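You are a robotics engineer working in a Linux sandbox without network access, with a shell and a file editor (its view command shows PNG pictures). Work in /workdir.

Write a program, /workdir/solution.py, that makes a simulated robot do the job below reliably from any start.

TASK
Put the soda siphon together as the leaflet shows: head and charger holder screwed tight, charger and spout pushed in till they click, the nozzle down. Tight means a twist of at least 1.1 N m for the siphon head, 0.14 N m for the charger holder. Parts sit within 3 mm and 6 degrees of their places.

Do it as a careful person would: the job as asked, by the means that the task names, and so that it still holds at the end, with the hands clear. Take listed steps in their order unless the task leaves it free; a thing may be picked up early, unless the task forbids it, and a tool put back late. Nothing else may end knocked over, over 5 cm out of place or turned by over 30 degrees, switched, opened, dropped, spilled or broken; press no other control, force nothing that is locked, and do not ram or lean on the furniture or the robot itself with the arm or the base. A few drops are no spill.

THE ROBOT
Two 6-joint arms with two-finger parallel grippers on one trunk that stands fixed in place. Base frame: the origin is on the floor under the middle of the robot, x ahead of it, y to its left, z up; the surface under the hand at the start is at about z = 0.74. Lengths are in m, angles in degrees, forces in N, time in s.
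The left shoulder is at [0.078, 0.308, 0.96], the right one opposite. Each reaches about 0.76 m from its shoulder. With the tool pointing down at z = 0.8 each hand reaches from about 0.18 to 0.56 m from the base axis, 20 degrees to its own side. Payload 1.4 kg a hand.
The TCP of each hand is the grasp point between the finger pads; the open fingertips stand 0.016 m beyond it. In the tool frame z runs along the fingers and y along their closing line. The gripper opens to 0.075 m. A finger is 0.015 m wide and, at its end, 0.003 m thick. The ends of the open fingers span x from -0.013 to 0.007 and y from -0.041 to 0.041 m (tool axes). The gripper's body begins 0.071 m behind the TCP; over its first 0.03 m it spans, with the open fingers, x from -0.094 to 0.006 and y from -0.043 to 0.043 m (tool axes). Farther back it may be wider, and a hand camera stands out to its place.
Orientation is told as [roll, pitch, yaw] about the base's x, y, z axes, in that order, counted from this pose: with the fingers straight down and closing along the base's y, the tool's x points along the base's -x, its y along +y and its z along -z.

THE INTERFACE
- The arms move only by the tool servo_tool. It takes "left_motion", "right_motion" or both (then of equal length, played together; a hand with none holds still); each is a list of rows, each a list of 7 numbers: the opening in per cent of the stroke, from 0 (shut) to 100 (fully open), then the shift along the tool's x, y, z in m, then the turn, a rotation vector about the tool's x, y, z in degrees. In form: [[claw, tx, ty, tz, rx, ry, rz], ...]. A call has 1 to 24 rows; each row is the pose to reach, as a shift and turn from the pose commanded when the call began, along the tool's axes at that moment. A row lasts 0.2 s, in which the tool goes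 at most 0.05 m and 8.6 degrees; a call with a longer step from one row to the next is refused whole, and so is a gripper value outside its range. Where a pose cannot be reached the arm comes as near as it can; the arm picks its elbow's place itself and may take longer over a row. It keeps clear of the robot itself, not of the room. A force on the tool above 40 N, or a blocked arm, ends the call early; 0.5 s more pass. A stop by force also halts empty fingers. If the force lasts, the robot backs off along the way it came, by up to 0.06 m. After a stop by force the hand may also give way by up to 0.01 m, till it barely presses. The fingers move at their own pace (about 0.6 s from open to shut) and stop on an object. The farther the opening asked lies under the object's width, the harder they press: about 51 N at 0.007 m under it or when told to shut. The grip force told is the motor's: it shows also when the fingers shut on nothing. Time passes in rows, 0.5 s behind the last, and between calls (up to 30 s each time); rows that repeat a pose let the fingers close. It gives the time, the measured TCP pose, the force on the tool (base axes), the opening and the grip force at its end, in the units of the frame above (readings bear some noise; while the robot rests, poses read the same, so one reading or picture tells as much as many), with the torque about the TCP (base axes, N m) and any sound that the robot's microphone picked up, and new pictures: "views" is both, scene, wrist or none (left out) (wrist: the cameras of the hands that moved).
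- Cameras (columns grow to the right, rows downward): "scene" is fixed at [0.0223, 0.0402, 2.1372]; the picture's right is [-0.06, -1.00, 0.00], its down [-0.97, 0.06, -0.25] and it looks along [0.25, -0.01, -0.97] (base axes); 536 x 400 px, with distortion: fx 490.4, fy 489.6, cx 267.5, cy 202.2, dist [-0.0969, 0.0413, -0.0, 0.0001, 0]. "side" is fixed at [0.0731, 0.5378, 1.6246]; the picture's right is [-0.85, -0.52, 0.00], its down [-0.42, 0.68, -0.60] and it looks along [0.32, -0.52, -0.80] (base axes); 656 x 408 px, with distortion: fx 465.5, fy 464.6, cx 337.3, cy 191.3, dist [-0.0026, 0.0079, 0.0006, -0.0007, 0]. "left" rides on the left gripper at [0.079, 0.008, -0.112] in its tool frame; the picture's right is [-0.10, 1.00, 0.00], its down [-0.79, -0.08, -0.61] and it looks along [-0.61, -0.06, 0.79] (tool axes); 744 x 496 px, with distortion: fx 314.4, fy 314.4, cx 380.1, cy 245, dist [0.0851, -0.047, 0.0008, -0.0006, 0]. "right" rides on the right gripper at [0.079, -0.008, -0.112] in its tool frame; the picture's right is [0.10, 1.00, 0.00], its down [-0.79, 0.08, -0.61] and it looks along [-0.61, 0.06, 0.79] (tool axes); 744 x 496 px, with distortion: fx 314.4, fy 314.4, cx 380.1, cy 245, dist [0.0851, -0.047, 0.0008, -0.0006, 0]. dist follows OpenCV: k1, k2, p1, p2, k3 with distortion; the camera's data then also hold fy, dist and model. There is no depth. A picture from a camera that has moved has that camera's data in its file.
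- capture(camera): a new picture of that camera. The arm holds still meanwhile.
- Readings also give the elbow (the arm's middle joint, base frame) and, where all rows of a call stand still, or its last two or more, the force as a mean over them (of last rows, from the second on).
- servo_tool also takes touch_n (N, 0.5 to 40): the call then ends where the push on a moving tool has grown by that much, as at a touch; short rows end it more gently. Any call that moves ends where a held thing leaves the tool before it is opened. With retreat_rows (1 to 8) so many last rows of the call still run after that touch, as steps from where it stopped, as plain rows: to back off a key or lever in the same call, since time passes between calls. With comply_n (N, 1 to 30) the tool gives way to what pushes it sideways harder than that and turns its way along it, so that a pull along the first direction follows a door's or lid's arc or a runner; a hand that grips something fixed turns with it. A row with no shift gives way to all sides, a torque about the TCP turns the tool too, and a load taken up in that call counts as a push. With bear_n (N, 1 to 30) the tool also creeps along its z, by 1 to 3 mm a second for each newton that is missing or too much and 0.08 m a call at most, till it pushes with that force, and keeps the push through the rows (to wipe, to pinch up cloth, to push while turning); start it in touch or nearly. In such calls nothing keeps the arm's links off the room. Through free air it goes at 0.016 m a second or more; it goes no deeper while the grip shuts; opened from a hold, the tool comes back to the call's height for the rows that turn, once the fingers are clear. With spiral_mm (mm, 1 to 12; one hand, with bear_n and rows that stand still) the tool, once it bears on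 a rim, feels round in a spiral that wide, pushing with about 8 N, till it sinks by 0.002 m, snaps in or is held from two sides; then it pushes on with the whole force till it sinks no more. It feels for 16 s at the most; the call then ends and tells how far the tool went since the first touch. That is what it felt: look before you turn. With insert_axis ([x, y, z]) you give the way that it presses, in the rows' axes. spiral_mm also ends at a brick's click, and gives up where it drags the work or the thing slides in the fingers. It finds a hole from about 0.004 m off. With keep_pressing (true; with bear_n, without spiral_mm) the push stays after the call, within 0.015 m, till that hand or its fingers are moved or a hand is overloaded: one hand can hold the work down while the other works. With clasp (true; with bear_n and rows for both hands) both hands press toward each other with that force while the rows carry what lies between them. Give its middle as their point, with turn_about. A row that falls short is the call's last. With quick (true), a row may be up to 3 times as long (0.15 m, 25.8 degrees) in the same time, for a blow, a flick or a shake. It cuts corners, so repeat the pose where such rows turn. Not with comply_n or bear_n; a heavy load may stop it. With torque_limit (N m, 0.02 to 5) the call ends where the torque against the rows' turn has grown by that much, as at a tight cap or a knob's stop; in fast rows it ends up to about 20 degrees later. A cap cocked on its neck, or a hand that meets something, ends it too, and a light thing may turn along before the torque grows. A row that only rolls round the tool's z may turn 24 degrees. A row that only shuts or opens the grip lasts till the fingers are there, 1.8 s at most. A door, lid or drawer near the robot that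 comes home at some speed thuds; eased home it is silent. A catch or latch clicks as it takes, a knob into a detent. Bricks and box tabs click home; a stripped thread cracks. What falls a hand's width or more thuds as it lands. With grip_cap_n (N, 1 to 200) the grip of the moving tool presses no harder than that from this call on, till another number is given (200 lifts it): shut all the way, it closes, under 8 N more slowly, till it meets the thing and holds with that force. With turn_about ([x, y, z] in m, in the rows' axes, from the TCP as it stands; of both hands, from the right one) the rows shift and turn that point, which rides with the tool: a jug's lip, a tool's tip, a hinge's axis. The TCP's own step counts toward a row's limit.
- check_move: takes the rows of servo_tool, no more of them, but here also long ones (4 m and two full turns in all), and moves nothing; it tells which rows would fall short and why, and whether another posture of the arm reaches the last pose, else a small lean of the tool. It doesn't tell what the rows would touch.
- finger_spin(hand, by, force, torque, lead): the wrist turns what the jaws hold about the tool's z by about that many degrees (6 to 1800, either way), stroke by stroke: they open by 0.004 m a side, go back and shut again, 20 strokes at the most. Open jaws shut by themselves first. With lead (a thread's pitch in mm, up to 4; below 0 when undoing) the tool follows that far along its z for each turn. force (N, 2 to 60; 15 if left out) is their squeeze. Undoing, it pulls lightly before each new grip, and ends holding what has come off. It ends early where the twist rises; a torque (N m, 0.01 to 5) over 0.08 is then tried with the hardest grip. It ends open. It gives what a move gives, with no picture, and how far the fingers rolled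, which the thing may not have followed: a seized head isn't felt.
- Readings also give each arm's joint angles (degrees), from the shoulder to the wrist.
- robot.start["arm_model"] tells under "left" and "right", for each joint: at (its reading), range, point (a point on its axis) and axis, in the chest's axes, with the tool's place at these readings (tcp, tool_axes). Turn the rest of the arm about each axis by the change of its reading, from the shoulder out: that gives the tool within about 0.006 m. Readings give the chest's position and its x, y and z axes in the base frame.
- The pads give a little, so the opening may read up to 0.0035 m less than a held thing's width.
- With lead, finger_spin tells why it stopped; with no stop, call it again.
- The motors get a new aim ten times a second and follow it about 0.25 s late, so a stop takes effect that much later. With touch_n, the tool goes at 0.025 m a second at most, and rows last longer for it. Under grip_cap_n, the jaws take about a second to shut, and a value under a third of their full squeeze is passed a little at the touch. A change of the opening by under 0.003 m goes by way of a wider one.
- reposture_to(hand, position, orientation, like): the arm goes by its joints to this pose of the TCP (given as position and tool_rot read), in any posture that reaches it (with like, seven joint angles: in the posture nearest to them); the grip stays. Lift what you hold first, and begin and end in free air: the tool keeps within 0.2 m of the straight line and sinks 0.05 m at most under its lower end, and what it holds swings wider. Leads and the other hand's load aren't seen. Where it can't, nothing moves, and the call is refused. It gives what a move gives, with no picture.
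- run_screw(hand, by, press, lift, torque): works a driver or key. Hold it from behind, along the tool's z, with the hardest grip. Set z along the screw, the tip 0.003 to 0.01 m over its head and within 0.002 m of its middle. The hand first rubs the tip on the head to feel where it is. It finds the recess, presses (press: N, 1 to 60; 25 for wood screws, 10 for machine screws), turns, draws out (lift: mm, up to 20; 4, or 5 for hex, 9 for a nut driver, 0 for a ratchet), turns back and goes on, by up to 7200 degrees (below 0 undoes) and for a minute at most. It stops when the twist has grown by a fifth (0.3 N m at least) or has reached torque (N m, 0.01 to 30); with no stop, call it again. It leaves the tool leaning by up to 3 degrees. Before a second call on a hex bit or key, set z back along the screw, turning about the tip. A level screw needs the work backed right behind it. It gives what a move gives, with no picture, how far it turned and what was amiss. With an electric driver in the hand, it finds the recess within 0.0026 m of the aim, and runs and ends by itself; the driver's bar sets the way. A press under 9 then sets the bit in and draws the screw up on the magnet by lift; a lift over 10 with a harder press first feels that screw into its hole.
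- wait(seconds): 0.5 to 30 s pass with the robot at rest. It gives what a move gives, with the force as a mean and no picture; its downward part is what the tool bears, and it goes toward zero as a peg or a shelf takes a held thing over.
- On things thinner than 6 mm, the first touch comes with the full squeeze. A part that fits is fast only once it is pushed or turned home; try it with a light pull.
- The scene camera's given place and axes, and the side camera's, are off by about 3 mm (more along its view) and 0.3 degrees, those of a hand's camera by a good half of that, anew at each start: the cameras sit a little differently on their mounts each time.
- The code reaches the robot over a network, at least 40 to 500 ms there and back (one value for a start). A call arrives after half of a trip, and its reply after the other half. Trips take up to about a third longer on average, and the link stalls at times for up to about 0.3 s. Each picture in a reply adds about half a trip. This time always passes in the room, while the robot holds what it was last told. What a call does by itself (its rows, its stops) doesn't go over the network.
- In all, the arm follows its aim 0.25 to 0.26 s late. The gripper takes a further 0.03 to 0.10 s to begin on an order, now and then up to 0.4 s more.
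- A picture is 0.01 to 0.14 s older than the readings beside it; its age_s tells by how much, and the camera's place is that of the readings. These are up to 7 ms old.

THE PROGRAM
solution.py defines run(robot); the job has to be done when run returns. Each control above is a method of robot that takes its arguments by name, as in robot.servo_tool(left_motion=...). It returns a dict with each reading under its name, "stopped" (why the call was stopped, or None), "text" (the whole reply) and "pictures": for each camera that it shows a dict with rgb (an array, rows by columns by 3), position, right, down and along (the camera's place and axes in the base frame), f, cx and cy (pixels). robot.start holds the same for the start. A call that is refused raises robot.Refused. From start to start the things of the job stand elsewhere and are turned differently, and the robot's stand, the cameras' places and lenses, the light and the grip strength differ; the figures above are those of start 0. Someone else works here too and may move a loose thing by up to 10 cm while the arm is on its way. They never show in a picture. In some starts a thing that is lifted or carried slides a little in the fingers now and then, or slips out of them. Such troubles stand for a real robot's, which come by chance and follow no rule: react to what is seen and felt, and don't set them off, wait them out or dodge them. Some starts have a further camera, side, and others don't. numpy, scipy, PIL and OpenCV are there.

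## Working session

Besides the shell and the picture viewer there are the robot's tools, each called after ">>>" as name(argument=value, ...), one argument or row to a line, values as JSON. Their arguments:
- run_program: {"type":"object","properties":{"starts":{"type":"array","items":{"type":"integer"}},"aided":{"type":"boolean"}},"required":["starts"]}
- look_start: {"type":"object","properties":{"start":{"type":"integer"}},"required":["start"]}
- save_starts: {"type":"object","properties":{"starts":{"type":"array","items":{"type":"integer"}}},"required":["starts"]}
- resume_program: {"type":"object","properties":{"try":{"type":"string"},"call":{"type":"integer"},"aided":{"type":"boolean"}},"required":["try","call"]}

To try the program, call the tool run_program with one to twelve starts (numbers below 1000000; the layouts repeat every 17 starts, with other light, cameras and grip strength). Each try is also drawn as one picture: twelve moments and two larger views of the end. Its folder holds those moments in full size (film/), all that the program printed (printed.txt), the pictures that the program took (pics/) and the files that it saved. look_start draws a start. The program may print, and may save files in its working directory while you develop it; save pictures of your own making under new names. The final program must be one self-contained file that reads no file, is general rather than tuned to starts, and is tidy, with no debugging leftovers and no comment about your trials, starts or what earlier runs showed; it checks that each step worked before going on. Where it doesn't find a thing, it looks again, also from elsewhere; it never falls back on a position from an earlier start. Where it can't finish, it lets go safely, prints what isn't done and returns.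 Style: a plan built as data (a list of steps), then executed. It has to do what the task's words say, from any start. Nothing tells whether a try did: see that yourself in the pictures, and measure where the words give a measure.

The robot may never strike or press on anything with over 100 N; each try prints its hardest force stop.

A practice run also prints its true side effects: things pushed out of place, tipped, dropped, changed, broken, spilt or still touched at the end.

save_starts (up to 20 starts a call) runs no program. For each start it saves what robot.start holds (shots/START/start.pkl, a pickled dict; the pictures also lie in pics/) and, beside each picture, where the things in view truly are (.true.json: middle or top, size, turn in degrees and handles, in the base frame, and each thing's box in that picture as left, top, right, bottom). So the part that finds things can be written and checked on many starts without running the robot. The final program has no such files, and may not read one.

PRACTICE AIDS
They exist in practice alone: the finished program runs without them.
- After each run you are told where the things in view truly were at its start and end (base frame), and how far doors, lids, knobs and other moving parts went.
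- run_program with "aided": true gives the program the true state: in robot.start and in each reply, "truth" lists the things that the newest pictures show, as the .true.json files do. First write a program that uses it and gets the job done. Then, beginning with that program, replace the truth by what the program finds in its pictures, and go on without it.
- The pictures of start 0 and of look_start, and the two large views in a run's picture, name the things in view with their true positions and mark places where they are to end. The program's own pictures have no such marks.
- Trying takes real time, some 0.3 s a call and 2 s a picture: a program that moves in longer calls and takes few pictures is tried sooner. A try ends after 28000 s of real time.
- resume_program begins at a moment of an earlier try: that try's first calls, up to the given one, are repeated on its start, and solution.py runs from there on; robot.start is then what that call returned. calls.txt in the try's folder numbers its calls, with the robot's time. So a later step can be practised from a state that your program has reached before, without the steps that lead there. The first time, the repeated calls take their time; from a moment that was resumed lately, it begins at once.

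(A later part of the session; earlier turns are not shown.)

```bash
cd /workdir; ls; wc -l src/*; cat mk.sh; cat src/a_geom.py src/b_shapes.py
```

```text
an1.py
an10.py
an11.py
an12.py
an13.py
an2.py
an20.py
an21.py
an22.py
an3.py
an4.py
an5.py
an6.py
an7.py
an8.py
an9.py
ba.py
bak
boxfit.py
db3.pkl
db4.pkl
dev.py
dv.py
ed.py
explib.py
kin.py
lib.py
main_a.py
main_b.py
mk.sh
o1.txt
pics
pk.py
poses.pkl
runs
shots
show.sh
solution.py
src
start0
t1.py
t10.py
t11.py
t12.py
t13.py
t14.py
t15.py
t2.py
t3.py
t4.py
t5.py
t6.py
t7.py
t8.py
t9.py
truth.py
v
vt.py
x1.py
x2.py
x3.py
x4.py
x5.py
  328 src/a_geom.py
   64 src/b_shapes.py
   84 src/c_arm.py
  190 src/d_belief.py
  259 src/e_vision.py
  233 src/f_find.py
  131 src/g_space.py
  216 src/h_motion.py
  235 src/i_plan.py
  206 src/j_job.py
   17 src/k_main.py
 1963 total
#!/bin/bash
# mk.sh [resume state] [extra file]: development build
cd /workdir
{ echo 'import os; os.environ["OMP_NUM_THREADS"]="1"; os.environ["OPENBLAS_NUM_THREADS"]="1"'; cat src/[a-y]_*.py dev.py pk.py; echo "RESUME = '${1:+/workdir/runs/$1}'"; [ -n "$2" ] && cat $2; } > solution.py
python3 -c "import ast;ast.parse(open('solution.py').read())"
import copy
import dataclasses
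import functools
import itertools

import cv2
import numpy as np
from numpy.lib.stride_tricks import sliding_window_view
from scipy.sparse.csgraph import dijkstra
from scipy.spatial import ConvexHull
from scipy.spatial.distance import cdist
from scipy.spatial.transform import Rotation

MM = 0.001
X, Y, Z = np.eye(3)


# ---------------------------------------------------------------- geometry

def dot(a, b):
    return np.einsum("...i,...i", a, b)


def cross(a, b):
    return a[..., [1, 2, 0]] * b[..., [2, 0, 1]] - a[..., [2, 0, 1]] * b[..., [1, 2, 0]]


def norm(v):
    return np.sqrt(dot(v, v))


def unit(v):
    v = np.asarray(v, float)
    return v / np.maximum(norm(v), 1e-12)[..., None]


def skew(v):
    return cross(np.eye(3), np.asarray(v, float)[..., None, :])


def rot_exp(w):
    angle, K = norm(w)[..., None, None], skew(unit(w))
    return np.eye(3) + np.sin(angle) * K + (1 - np.cos(angle)) * K @ K


def rot_log(R):
    return Rotation.from_matrix(R.reshape(-1, 3, 3)).as_rotvec().reshape(R.shape[:-1])


def turn(axis, degrees):
    return rot_exp(unit(axis) * np.radians(degrees)[..., None])


def angle_about(axis, a, b):
    """The turn about the axis that brings a toward b, in radians."""
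    return np.arctan2(dot(axis, cross(a, b)), dot(a, b) - dot(a, axis) * dot(b, axis))


def degrees_between(a, b):
    return np.degrees(np.arctan2(norm(cross(a, b)), dot(a, b)))


def pose(p=(0, 0, 0), R=np.eye(3)):
    T = np.zeros(np.broadcast_shapes(np.shape(p)[:-1], np.shape(R)[:-2]) + (4, 4))
    T[..., :3, :3], T[..., :3, 3], T[..., 3, 3] = R, p, 1
    return T


def origin(T):
    return T[..., :3, 3]


def axes(T):
    return T[..., :3, :3]


def rotate(R, v):
    return (R @ np.asarray(v, float)[..., None])[..., 0]


def inverse(T):
    R = np.swapaxes(axes(T), -1, -2)
    return pose(-rotate(R, origin(T)), R)


def apply(T, points):
    """Points given in the axes of T (or of each T), in the axes that T is given in."""
    points = np.asarray(points, float)
    if points.ndim == 1:
        return rotate(axes(T), points) + origin(T)
    return points @ np.swapaxes(axes(T), -1, -2) + origin(T)[..., None, :]


def shifted(T, by):
    return pose(origin(T) + by, axes(T))


def nudged(T, twist):
    """T shifted by twist[:3] and turned about its own origin by twist[3:]."""
    return pose(origin(T) + twist[..., :3], rot_exp(twist[..., 3:]) @ axes(T))


def twist_to(A, B):
    return np.concatenate([origin(B) - origin(A), rot_log(axes(B) @ np.swapaxes(axes(A), -1, -2))], -1)


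def carry(lever):
    """Maps a twist about a point to the same twist about point + lever."""
    M = np.eye(6)
    M[:3, 3:] = -skew(lever)
    return M


def both(R):
    """Turns both halves of a twist."""
    return np.kron(np.eye(2), R)


def spread(mm, degrees):
    """The covariance of a twist with these standard deviations."""
    return np.diag(np.r_[np.broadcast_to(mm, 3) * MM, np.radians(np.broadcast_to(degrees, 3))] ** 2)


def orthonormal(R):
    u, _, vt = np.linalg.svd(R)
    return u @ vt


class Lens:
    """A pinhole camera with OpenCV's distortion."""

    def __init__(self, picture):
        self.f = np.array([picture["f"], picture.get("fy", picture["f"])], float)
        self.c = np.array([picture["cx"], picture["cy"]], float)
        self.dist = np.array(picture.get("dist", np.zeros(5)), float)
        self.size = np.array(picture["rgb"].shape[1::-1])

    def pixels(self, points):
        """Pixels of points given in the camera's axes; far outside where they cannot show."""
        depth = points[..., 2]
        x, y = (points[..., i] / np.maximum(depth, 1e-6) for i in (0, 1))
        k1, k2, p1, p2, k3 = self.dist
        r2 = x * x + y * y
        unseen = (depth < 0.01) | (r2 > 1.9)
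        r2 = np.minimum(r2, 1.9)
        gain = 1 + r2 * (k1 + r2 * (k2 + r2 * k3))
        uv = np.stack([x * gain + 2 * p1 * x * y + p2 * (r2 + 2 * x * x),
                       y * gain + 2 * p2 * x * y + p1 * (r2 + 2 * y * y)], -1) * self.f + self.c
        uv[unseen] = -1000.0
        return uv

    def rays(self, uv):
        K = np.array([[self.f[0], 0, self.c[0]], [0, self.f[1], self.c[1]], [0, 0, 1]])
        xy = cv2.undistortPoints(np.asarray(uv, float).reshape(-1, 1, 2), K, self.dist)[:, 0]
        return unit(np.c_[xy, np.ones(len(xy))])

    def inside(self, uv, margin=0):
        return np.all((uv >= margin) & (uv <= self.size - 1 - margin), axis=-1)


# ---------------------------------------------------------------- shapes

def spaced(counts):
    """Spreads so many points over each of some lines: the line and the share of the way for each point."""
    counts = counts.astype(int)
    which = np.repeat(np.arange(len(counts)), counts)
    return which, (np.arange(len(which)) - (np.cumsum(counts) - counts)[which] + 0.5) / counts[which]


class Lathe:
    """A solid of revolution. The profile lists (radius, height, surface) in mm, from the bottom
    outwards and up; each surface is that of the face which ends at its point."""

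    def __init__(self, profile, origin=(0, 0, 0), axis=Z):
        self.rz = np.array([p[:2] for p in profile], float) * MM
        self.surface = np.array([SURFACES.index(p[2]) for p in profile[1:]])
        self.origin, self.axis = np.array(origin, float) * MM, unit(axis)

    def rim_points(self, count=12):
        across = unit(cross(self.axis, X if abs(self.axis[0]) < 0.9 else Y))
        a = np.linspace(0, 2 * np.pi, count, endpoint=False)
        ring = np.outer(np.cos(a), across) + np.outer(np.sin(a), cross(self.axis, across))
        return np.vstack([self.origin + z * self.axis + r * ring for r, z in self.rz])

    def filling(self):
        """Balls along the axis, each as wide as the solid is there, and points round its widest rim."""
        low, high = self.rz[:, 1].min(), self.rz[:, 1].max()
        heights = np.linspace(low, high, int((high - low) / 0.011) + 2)
        inner = np.minimum(heights - low, high - heights)
        outer = [self.rz[np.argmin(np.abs(self.rz[:, 1] - z) - self.rz[:, 0]), 0] for z in heights]
        balls = np.c_[self.origin + heights[:, None] * self.axis, np.minimum(inner, outer)]
        rims = self.rim_points(10).reshape(-1, 10, 3)[[1, self.rz[:, 0].argmax()]].reshape(-1, 3)
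        return np.vstack([balls, np.c_[rims, np.zeros(len(rims))]])

    def distance(self, points):
        """Signed distance from the surface."""
        height = (points - self.origin) @ self.axis
        rho = norm(points - self.origin - height[:, None] * self.axis)
        starts, spans = self.rz[:-1], np.diff(self.rz, axis=0)
        offset = np.c_[rho, height][:, None] - starts
        gap = norm(offset - np.clip(dot(offset, spans) / dot(spans, spans), 0, 1)[..., None] * spans).min(1)
        share = offset[..., 1] / np.where(spans[:, 1] == 0, 1e-12, spans[:, 1])
        crossings = ((share >= 0) & (share < 1) & (share * spans[:, 0] > offset[..., 0])).sum(1)
        return np.where(crossings % 2, -gap, gap)

    def cast(self, eye, rays):
        """Distance and surface of each ray's first hit."""
        e = eye - self.origin
        ez, dz = e @ self.axis, (rays @ self.axis)[:, None]
        r0, z0 = self.rz[:-1].T
        dr, dh = np.diff(self.rz, axis=0).T
        dh = np.where(np.abs(dh) < 2e-5, 2e-5, dh)
        slope = dr / dh
        b0, b1 = r0 + slope * (ez - z0), slope * dz
        a = 1 - dz * dz - b1 * b1
        b = (rays @ e)[:, None] - ez * dz - b0 * b1
        disc = b * b - a * (e @ e - ez * ez - b0 * b0)
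        root = np.sqrt(np.maximum(disc, 0))
        best = np.full(disc.shape, np.inf)
        for sign in (-1, 1):
            t = (sign * root - b) / np.where(np.abs(a) < 1e-12, 1e-12, a)
            s = (ez + t * dz - z0) / dh
            best = np.where((disc > 0) & (t > 0) & (s >= 0) & (s <= 1), np.minimum(best, t), best)
        return best.min(1), self.surface[best.argmin(1)]

    def edges(self, eye, spacing):
        """Points on the creases and on the outline as seen from the eye, with their tangents."""
        e = eye - self.origin
        height = e @ self.axis
        out = e - height * self.axis
        rho, e1 = max(norm(out), 1e-6), unit(out)
        frame = np.array([e1, cross(self.axis, e1), self.axis])
        rings = self.rz[self.rz[:, 0] > 0]
        which, share = spaced(np.maximum(12, 2 * np.pi * rings[:, 0] / spacing))
        (r, z), cos, sin = rings[which].T, np.cos(2 * np.pi * share), np.sin(2 * np.pi * share)
        points, tangents = [np.c_[r * cos, r * sin, z]], [np.c_[-sin, cos, 0 * z]]
        starts, spans = self.rz[:-1], np.diff(self.rz, axis=0)
        facing = (starts[:, 0] + spans[:, 0] / np.where(spans[:, 1] == 0, 1e-9, spans[:, 1]) * (height - starts[:, 1])) / rho
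        which, share = spaced(np.maximum(1, norm(spans) / spacing) * (np.abs(facing) < 1))
        (r, z), (dr, dz), cos = (starts[which] + share[:, None] * spans[which]).T, spans[which].T, facing[which]
        for sin in np.sqrt(1 - cos * cos) * [[-1], [1]]:
            points.append(np.c_[r * cos, r * sin, z])
            tangents.append(unit(np.c_[dr * cos, dr * sin, dz]))
        return np.vstack(points) @ frame + self.origin, np.vstack(tangents) @ frame


class Hull:
    """The convex hull of some corners, given in mm."""

    def __init__(self, corners, surface):
        self.corners = np.array(corners, float) * MM
        hull = ConvexHull(self.corners)
        self.planes, self.surface = hull.equations, SURFACES.index(surface)
        self.lines = np.array([self.corners[np.delete(hull.simplices[i], k)]
                               for i in range(len(hull.simplices)) for k, j in enumerate(hull.neighbors[i])
                               if j > i and self.planes[i, :3] @ self.planes[j, :3] < 0.999])
        self.planes = np.unique(self.planes.round(8), axis=0)

    def rim_points(self):
        return self.corners

    def filling(self):
        return np.c_[self.corners, np.zeros(len(self.corners))]

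    def distance(self, points):
        """Signed distance from the surface; a little short of it off the edges."""
        return (points @ self.planes[:, :3].T + self.planes[:, 3]).max(1)

    def cast(self, eye, rays):
        rate = rays @ self.planes[:, :3].T
        t = -(self.planes[:, :3] @ eye + self.planes[:, 3]) / np.where(np.abs(rate) < 1e-12, 1e-12, rate)
        enter = np.where(rate < 0, t, -np.inf).max(1)
        leave = np.where(rate < 0, np.inf, t).min(1)
        return np.where((enter < leave) & (enter > 0), enter, np.inf), np.full(len(rays), self.surface)

    def edges(self, eye, spacing):
        spans = self.lines[:, 1] - self.lines[:, 0]
        which, share = spaced(np.maximum(1, norm(spans) / spacing))
        return self.lines[which, 0] + share[:, None] * spans[which], unit(spans)[which]


def ball_around(points):
    centre = (points.min(0) + points.max(0)) / 2
    return np.r_[centre, norm(points - centre).max() * 1.05]


class Shape:
    """Some solids that move as one. The blanks hide what is behind them but give no edges."""

    def __init__(self, *solids, blanks=()):
        self.solids, self.blanks = solids, tuple(blanks)
        rims = [s.rim_points() for s in self.solids + self.blanks]
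        self.balls = np.array([ball_around(points) for points in rims])
        *self.centre, self.radius = ball_around(np.vstack(rims))
        self.filling = np.vstack([s.filling() for s in self.solids + self.blanks])

    def gap(self, T, centres, radii, far):
        """How far some balls are from the shape at the pose T, up to far."""
        gap = np.full(centres.shape[:-1], far)
        radii = np.broadcast_to(radii, gap.shape)
        chosen = np.nonzero(norm(centres - apply(T, self.centre)) < self.radius + far + radii)
        if len(chosen[0]):
            points = apply(inverse(T), centres[chosen])
            gap[chosen] = np.min([s.distance(points) for s in self.solids + self.blanks], 0) - radii[chosen]
        return gap

    def cast(self, T, rays):
        """Distance and surface of the first hit of rays from the origin, with the shape at the pose T."""
        eye, rays = origin(inverse(T)), rays @ axes(T)
        depth, surface = np.full(len(rays), np.inf), np.zeros(len(rays), int)
        towards = self.balls[:, :3] - eye
        clear = dot(towards, towards) - self.balls[:, 3] ** 2
        near = (towards @ rays.T > np.sqrt(np.abs(clear))[:, None]) | (clear < 0)[:, None]
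        for i in np.flatnonzero(near.any(1)):
            chosen = np.flatnonzero(near[i])
            d, s = (self.solids + self.blanks)[i].cast(eye, rays[chosen])
            nearer = d < depth[chosen]
            depth[chosen[nearer]], surface[chosen[nearer]] = d[nearer], s[nearer]
        return depth, surface

    def edges(self, eye, spacing):
        points, tangents = zip(*(s.edges(eye, spacing) for s in self.solids))
        return np.vstack(points), np.vstack(tangents)


def box(xs, ys, zs):
    return [(x, y, z) for x in xs for y in ys for z in zs]


SURFACES = ("none", "hand", "black", "black top", "red", "chrome", "white", "white top", "blue",
            "orange", "gold", "gold top", "wood", "hole", "paper")


def rod(a, b, radius, surface):
    length = norm(np.subtract(b, a))
    return Lathe([(0, 0, ""), (radius, 0, surface), (radius, length, surface), (0, length, surface)],
                 a, np.subtract(b, a))


SHAPES = {
    "foot": Shape(Lathe([(0, 0, ""), (44.9, 0, "black"), (44.9, 4.8, "black"), (35.5, 21.8, "black"),
                         (32.5, 21.8, "black top"), (32.5, 5, "black"), (0, 5, "black top")])),
    "bottle": Shape(Lathe([(0, 0, ""), (26.5, 0, "red"), (29.8, 4, "red"), (29.8, 117, "red"), (28.4, 121.4, "red"),
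                           (17.6, 142.7, "red"), (17.6, 165, "chrome"), (14.3, 165, "red"), (14.3, 140, "chrome"),
                           (0, 140, "chrome")])),
    "sleeve": Shape(Lathe([(9.2, 0, ""), (12, 0, "white"), (13.6, 4, "white"), (13.6, 50, "white"), (17.6, 50, "white"),
                           (17.6, 56, "white"), (10.7, 56, "white top"), (9.2, 54, "white top"), (9.2, 0, "white")])),
    "tube": Shape(Lathe([(0, 0, ""), (4, 0, "blue"), (4, 138.5, "blue"), (9, 144.3, "blue"), (9, 150, "blue"),
                         (14.8, 150, "blue"), (14.8, 155, "blue"), (5.3, 155, "blue"), (5.3, 169, "blue"),
                         (4, 171, "blue"), (2.8, 171, "blue"), (0, 171, "hole")])),
    "gasket": Shape(Lathe([(6.2, 0, ""), (16, 0, "orange"), (16, 6.5, "orange"), (6.2, 6.5, "orange"),
                           (6.2, 0, "orange")])),
    "head": Shape(Lathe([(0, 0, ""), (24, 0, "chrome"), (24, 3, "chrome"), (24.8, 3, "black"), (24.8, 19.8, "black"),
                         (24, 19.8, "black"), (24.5, 22.7, "chrome"), (18, 32, "chrome"),
                         (18, 51, "chrome"), (12, 57.2, "chrome"), (0, 57.2, "chrome")]),
                  Lathe([(0, 10, ""), (9.3, 10, "chrome"), (9.3, 32.3, "chrome"), (5, 32.3, "chrome"), (5, 20, "hole"),
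                         (0, 20, "hole")], (0, 0, 45), -Y),
                  Lathe([(0, 27, ""), (13.1, 27, "chrome"), (13.1, 42.2, "chrome"), (10.1, 42.2, "chrome"), (10.1, 53, "gold"),
                         (8.8, 54.4, "gold top"), (6, 54.4, "gold top"), (6, 44, "gold"), (0, 44, "gold")], (52, 0, 0)),
                  rod((0, 3, 58), (0, 23, 63.8), 4.1, "black"), rod((0, 23, 63.8), (0, 41, 49), 4.1, "black"),
                  rod((0, 40.4, 51), (0, 47, 21), 4.1, "black"),
                  blanks=[Hull(box((12, 40), (-5, 5), (31, 41)), "chrome")]),
    "spout": Shape(Lathe([(0, -28, ""), (8.1, -28, "black"), (8.1, 0, "black"), (4.6, 0, "black"), (4.6, 10.2, "black"),
                          (3.7, 12, "black"), (0, 12, "black")], axis=X),
                   Lathe([(0, -27, ""), (4.6, -27, "black"), (4.6, -5, "black"), (7.3, -5, "black"), (7.3, 5, "black"),
                          (5.1, 7, "black"), (0, 7, "black")], (-35.7, 0, 0))),
    "charger": Shape(Lathe([(0, 0, ""), (4, 0, "gold"), (4, 8.7, "gold"), (8.9, 21, "gold"), (8.9, 57, "gold"),
                            (6.9, 62.5, "gold"), (0, 65.5, "gold")])),
    "holder": Shape(Lathe([(0, 0, ""), (14.2, 0, "black"), (14.2, 34.5, "black"), (15.1, 37, "black"),
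                           (15.1, 61.5, "black"), (10.9, 72, "black"), (0, 73, "black")])),
    "block": Shape(Hull(box((-75, 75), (-35, 35), (0, 40)), "wood")),
    "leaflet": Shape(blanks=[Hull(box((0, 170), (-212, 212), (0,)) + box((165,), (-212, 212), (255,)), "paper")]),
}

FINGER = ([(5.5, 0, 16), (-6, 0, 16), (5.5, 2.3, 16), (-6, 2.3, 16), (-11, 0, 8), (5, 0, -8), (5, 8.3, -8),
           (-22, 0, -8), (-22, 4, -8)],
          [(5, 0, -8), (5, 8.3, -8), (-22, 0, -8), (-22, 4, -8), (5, 24.5, -50), (5, 3, -50), (-58, 0, -50),
           (-58, 10, -50)],
          box((5, -94), (2, 25.5), (-50, -68)))


def hand_shape(side, width):
    """The gripper in its tool frame at this opening."""
    half, flip = width / 2 / MM, 1 if side == "right" else -1
    fingers = [[Hull([(x, sign * (half + y), z) for x, y, z in corners], "hand") for corners in FINGER]
               for sign in (-1, 1)]
    slide = Hull(box((4, -40), (-flip * (half + 25), flip * (36 - half)), (-59, -70)), "hand")
    body = Hull(box((2, -94), (-45, 43), (-69, -101)), "hand")
    wrist = Lathe([(0, -170, ""), (31, -170, "hand"), (31, -90, "hand"), (0, -90, "hand")], (-44, 0, 0))
    return Shape(*fingers[0][:2], *fingers[1][:2], blanks=(fingers[0][2], fingers[1][2], slide, body, wrist))
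```

```bash
cd /workdir; cat src/c_arm.py src/d_belief.py
```

```text
# ---------------------------------------------------------------- the arms' joints

SIDES = ("left", "right")
OTHER = {"left": "right", "right": "left"}
OUTWARD = {"left": 1, "right": -1}
JOINTS = [0, 1, 3, 4, 5, 6]
DOWN = np.diag([-1.0, 1.0, -1.0])
WRIST = np.array([-44, 0, -166]) * MM
HAND_WEIGHT_AT = np.array([-40, 0, -120]) * MM


def read_pose(reply, side):
    R = Rotation.from_euler("xyz", reply[side + "_tool_rot"], degrees=True).as_matrix()
    return pose(reply[side + "_position"], R @ DOWN)


class Chain:
    """An arm as its readings count it. All methods take one posture or many."""

    def __init__(self, start, side):
        model = start["arm_model"][side]
        chest = pose(start["chest position"], orthonormal(np.transpose(start["chest axes"])))
        self.side = side
        self.zero, self.limits = np.radians(model["at"])[JOINTS], np.radians(model["range"])[JOINTS]
        self.points = apply(chest, np.array(model["point"])[JOINTS])
        self.axes = unit(np.array(model["axis"])[JOINTS]) @ axes(chest).T
        self.tool = chest @ pose(model["tcp"], orthonormal(np.transpose(model["tool_axes"])))
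        self.spins = np.zeros((6, 4, 4))
        self.spins[:, :3, :3], self.spins[:, :3, 3] = skew(self.axes), cross(self.points, self.axes)

    def frames(self, q):
        """The tool's pose, and the joints' axes and points."""
        angle = (q - self.zero)[..., None, None]
        steps = np.eye(4) + np.sin(angle) * self.spins + (1 - np.cos(angle)) * (self.spins @ self.spins)
        for i in range(1, 6):
            steps[..., i, :, :] = steps[..., i - 1, :, :] @ steps[..., i, :, :]
        R = axes(steps)
        return steps[..., 5, :, :] @ self.tool, rotate(R, self.axes), rotate(R, self.points) + origin(steps)

    def jacobian(self, q):
        T, along, points = self.frames(q)
        return T, np.swapaxes(np.concatenate([cross(along, origin(T)[..., None, :] - points), along], -1), -1, -2)

    def levers(self, q):
        """The lever of the hand's weight about each joint."""
        T, along, points = self.frames(q)
        return dot(cross(apply(T, HAND_WEIGHT_AT)[..., None, :] - points, -Z), along)

    def refine(self, q, goal, rounds=2, damping=1e-3):
        weight = np.array([1, 1, 1, 0.15, 0.15, 0.15])
        for _ in range(rounds):
            T, J = self.jacobian(q)
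            Jt = np.swapaxes(J, -1, -2) * weight ** 2
            step = rotate(np.linalg.inv(Jt @ J + damping ** 2 * np.eye(6)) @ Jt, twist_to(T, goal))
            q = q + np.clip(step, -0.05, 0.05)
        return q

    def solve(self, goal):
        """The elbow-up posture for a pose of the tool, and by how many metres the arm could reach farther."""
        a, p = self.axes, self.points
        wrist0, wrist = apply(self.tool, WRIST), apply(goal, WRIST)
        swing = angle_about(a[0], wrist0 - p[0], wrist - p[0])
        back = rot_exp(-swing[..., None] * a[0])
        wrist, R = rotate(back, wrist - p[0]) + p[0], back @ axes(goal)
        pitch = angle_about(a[1], self.tool[:3, 2], R[..., 2])
        R = rot_exp(-pitch[..., None] * a[1]) @ R
        yaw = angle_about(a[4], self.tool[:3, 2], R[..., 2])
        roll = angle_about(a[5], self.tool[:3, 0], (rot_exp(-yaw[..., None] * a[4]) @ R)[..., 0])
        span = wrist - rotate(rot_exp(pitch[..., None] * a[1]), wrist0 - p[3]) - p[1]
        upper, fore = p[2] - p[1], p[3] - p[2]
        cos = (norm(span) ** 2 - upper @ upper - fore @ fore) / (2 * norm(upper) * norm(fore))
        elbow = np.arccos(np.clip(cos, -1, 1)) - angle_about(a[1], upper, fore)
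        lift = angle_about(a[1], upper + rotate(rot_exp(elbow[..., None] * a[1]), fore), span)
        q = self.zero + np.stack([swing, lift, elbow, pitch - lift - elbow, yaw, roll], -1)
        middle = self.limits.mean(1)
        q = (q - middle + np.pi) % (2 * np.pi) - np.pi + middle
        return self.refine(q, goal, 1, 0.01), norm(upper) + norm(fore) - norm(span)

    def read(self, reply):
        """The joint angles, sharpened by the finer reading of the tool's place."""
        q = np.radians(reply[self.side + "_joint angles"])[JOINTS]
        return self.refine(q, read_pose(reply, self.side), 1, 0.06)


# ---------------------------------------------------------------- what is known of the poses

TABLE = 0.74
MOUNT = pose(np.array([79.1, -8, -112]) * MM,
             orthonormal(np.array([[0.0979, 0.9952, 0], [-0.7871, 0.0772, -0.6119], [-0.609, 0.0601, 0.7909]]).T))
MOUNTS = {"right": MOUNT, "left": np.diag([1, -1, 1, 1]) @ MOUNT @ np.diag([-1, 1, 1, 1])}
BACKLASH = np.radians([-0.13, -0.04, -0.01, 0, -0.06, -0.08])
WANDER = spread(0.8, 0.15)


class Belief:
    """One Kalman filter over the arms' errors and the poses of all things.

    Each entry has six numbers. A pose is held against its parent: the room (None), a hand or another thing.
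    A hand is its arm's base, the joints with their offsets and sag, a wander that changes with the posture,
    and the tool's own offset."""

    def __init__(self, chains):
        self.chains = chains
        kinds = ("", " base", " offset", " sag", " wander", " camera")
        names = [side + kind for side in SIDES for kind in kinds] + list(SHAPES)
        self.slot = {name: slice(6 * i, 6 * i + 6) for i, name in enumerate(names)}
        self.P = np.zeros((6 * len(names),) * 2)
        self.parent, self.local, self.hands = {}, {}, {}
        self.q = {side: chains[side].zero for side in SIDES}
        self.heading = {side: np.zeros(6) for side in SIDES}
        for side in SIDES:
            self.put(side + " base", pose(chains[side].points[0], turn(Y, -0.95)), spread(8, 0.5))
            self.put(side + " offset", np.zeros(6), spread(np.radians(0.35) / MM, 3.5))
            self.put(side + " sag", np.radians([0, 1.1, 0, 4, 9, 0]), np.diag(np.radians([0, 0.8, 0.8, 3, 5, 0]) ** 2))
            self.put(side + " wander", np.zeros(6), WANDER)
            self.put(side, pose(np.array([1.2, 0, -2]) * MM), spread(2, 0.3))
            self.put(side + " camera", MOUNTS[side], spread(1.5, 0.25), side)
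        self.first_doubt = self.P.copy()

    def put(self, name, local, cov, parent=None):
        self.forget(name)
        self.parent[name], self.local[name] = parent, local
        self.P[self.slot[name], self.slot[name]] = cov

    def forget(self, name):
        self.P[self.slot[name]] = self.P[:, self.slot[name]] = 0
        self.local.pop(name, None)
        self.parent.pop(name, None)

    def things(self):
        return [name for name in SHAPES if name in self.local]

    def root(self, name):
        """The hand that carries a thing, or else the thing that stands on the table under it."""
        while name not in SIDES and self.parent[name]:
            name = self.parent[name]
        return name

    def stack(self, name):
        """The thing and all that stands or falls with it."""
        return [other for other in self.things() if self.root(other) == self.root(name)]

    def load(self, side):
        return next((name for name in self.things() if self.parent[name] == side), None)

    def copy(self):
        other = copy.copy(self)
        other.P, other.parent, other.local = self.P.copy(), dict(self.parent), dict(self.local)
        other.q, other.heading, other.hands = dict(self.q), dict(self.heading), dict(self.hands)
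        return other

    # -- hands

    def base(self, side):
        return self.local[side + " base"] @ pose(-self.chains[side].points[0])

    def joint_errors(self, side, q):
        offset = self.local[side + " offset"] + BACKLASH * self.heading[side]
        return offset + self.local[side + " sag"] * self.chains[side].levers(q + offset)

    def arm_at(self, side, q):
        """The true pose of the tool and the true places of the joints at these readings."""
        T, _, points = self.chains[side].frames(q + self.joint_errors(side, q))
        base = self.base(side)
        return nudged(base @ T, self.local[side + " wander"]) @ self.local[side], apply(base, points)

    def posture(self, side, goal):
        """The readings at which the tool truly has this pose, and the room left to the arm's limits in degrees."""
        chain = self.chains[side]
        flange = nudged(goal @ inverse(self.local[side]), -self.local[side + " wander"])
        bent, spare = chain.solve(inverse(self.base(side)) @ flange)
        q = bent - self.joint_errors(side, bent - self.joint_errors(side, bent))
        room = np.degrees(np.minimum(q - chain.limits[:, 0], chain.limits[:, 1] - q).min(-1))
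        return q, np.minimum(room, spare / MM - 3)

    def eased(self, side, goal):
        """The same pose of the tool, leaning by up to 20 degrees where the wrist cannot bend that far."""
        chain, q = self.chains[side], self.posture(side, goal)[0]
        excess = np.clip(q[..., 3] - np.clip(q[..., 3], *(chain.limits[3] + np.radians([8, -8]))), -0.35, 0.35)
        return pose(origin(goal), rot_exp(-chain.frames(q)[1][..., 3, :] * excess[..., None]) @ axes(goal))

    def moved(self, side, q):
        change = q - self.q[side]
        self.heading[side] = np.where(np.abs(change) > np.radians(0.15), np.sign(change), self.heading[side])
        self.q[side] = q
        self.hands.pop(side, None)
        travel = np.degrees(norm(change * [1, 1, 1, 0.7, 0.7, 0.5]))
        keep, slot = np.exp(-travel / 80 - 0.02 * min(travel, 1)), self.slot[side + " wander"]
        self.local[side + " wander"] = self.local[side + " wander"] * keep
        self.P[slot] *= keep
        self.P[:, slot] *= keep
        self.P[slot, slot] += WANDER * (1 - keep ** 2)

    # -- poses

    def pose(self, name):
        if name is None:
            return np.eye(4)
        if name in SIDES:
            if name not in self.hands:
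                self.hands[name] = self.arm_at(name, self.q[name])[0]
            return self.hands[name]
        return self.pose(self.parent[name]) @ self.local[name]

    def linear(self, name):
        """A pose in the room, and how its twist follows from the filter's entries."""
        J = np.zeros((6, len(self.P)))
        if name is None:
            return np.eye(4), J
        if name in SIDES:
            chain, q, base = self.chains[name], self.q[name], self.local[name + " base"]
            bent = q + self.joint_errors(name, q)
            flange, by_joint = chain.jacobian(bent)
            above = nudged(self.base(name) @ flange, self.local[name + " wander"])
            J[:, self.slot[name + " base"]] = carry(origin(above) - origin(base))
            J[:, self.slot[name + " offset"]] = both(axes(base)) @ by_joint
            J[:, self.slot[name + " sag"]] = both(axes(base)) @ by_joint * chain.levers(bent)
            J[:, self.slot[name + " wander"]] = np.eye(6)
        else:
            above, J = self.linear(self.parent[name])
        T = above @ self.local[name]
        J = carry(origin(T) - origin(above)) @ J
        J[:, self.slot[name]] += both(axes(above))
        return T, J

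    def relative(self, name, frame):
        """A pose in the axes of another, and how its twist in those axes follows from the entries."""
        (T, J), (F, K) = self.linear(name), self.linear(frame)
        return inverse(F) @ T, both(axes(F).T) @ (J - carry(origin(T) - origin(F)) @ K)

    def doubt(self, name, frame, point=(0, 0, 0)):
        """The covariance of a point of a thing, in the axes of another."""
        T, J = self.relative(name, frame)
        J = (carry(rotate(axes(T), point)) @ J)[:3]
        return J @ self.P @ J.T

    def loosen(self, name, cov, point=(0, 0, 0)):
        """The thing may have moved about this point of it; cov is given in its parent's axes."""
        M = np.eye(6) if self.local[name].ndim == 1 else carry(-rotate(axes(self.local[name]), point))
        self.P[self.slot[name], self.slot[name]] += M @ cov @ M.T

    def attach(self, name, parent):
        """From now on the thing moves with this parent."""
        local, J = self.relative(name, parent)
        M = np.eye(len(self.P))
        M[self.slot[name]] = J
        self.P = M @ self.P @ M.T
        self.parent[name], self.local[name] = parent, local

    def update(self, J, information, pull):
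        """Takes in a measurement with the cost (J x)' information (J x) / 2 - pull' (J x)."""
        PJ = self.P @ J.T
        gain = PJ @ np.linalg.inv(np.eye(len(J)) + information @ J @ PJ)
        step = gain @ pull
        self.P = self.P - gain @ information @ PJ.T
        self.P, self.hands = (self.P + self.P.T) / 2, {}
        for name, local in self.local.items():
            own = step[self.slot[name]]
            self.local[name] = local + own if local.ndim == 1 else nudged(local, own)

    def tie(self, name, frame, point, at, rows, mm, axis=None, degrees=1.0):
        """A point of the thing lies at the given place of the frame along the frame's axes named by rows;
        axis = (direction in the thing, direction in the frame) makes these two agree as well."""
        T, J = self.relative(name, frame)
        J = carry(rotate(axes(T), point)) @ J
        information, error = np.zeros((6, 6)), np.r_[np.asarray(at) - apply(T, point), 0, 0, 0]
        information[rows, rows] = (np.asarray(mm) * MM) ** -2
        if axis is not None:
            now, wanted = rotate(axes(T), axis[0]), unit(axis[1])
            error[3:] = unit(cross(now, wanted)) * np.radians(degrees_between(now, wanted))
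            information[3:, 3:] = (np.eye(3) - np.outer(wanted, wanted)) / np.radians(degrees) ** 2
        self.update(J, information, information @ error)
```

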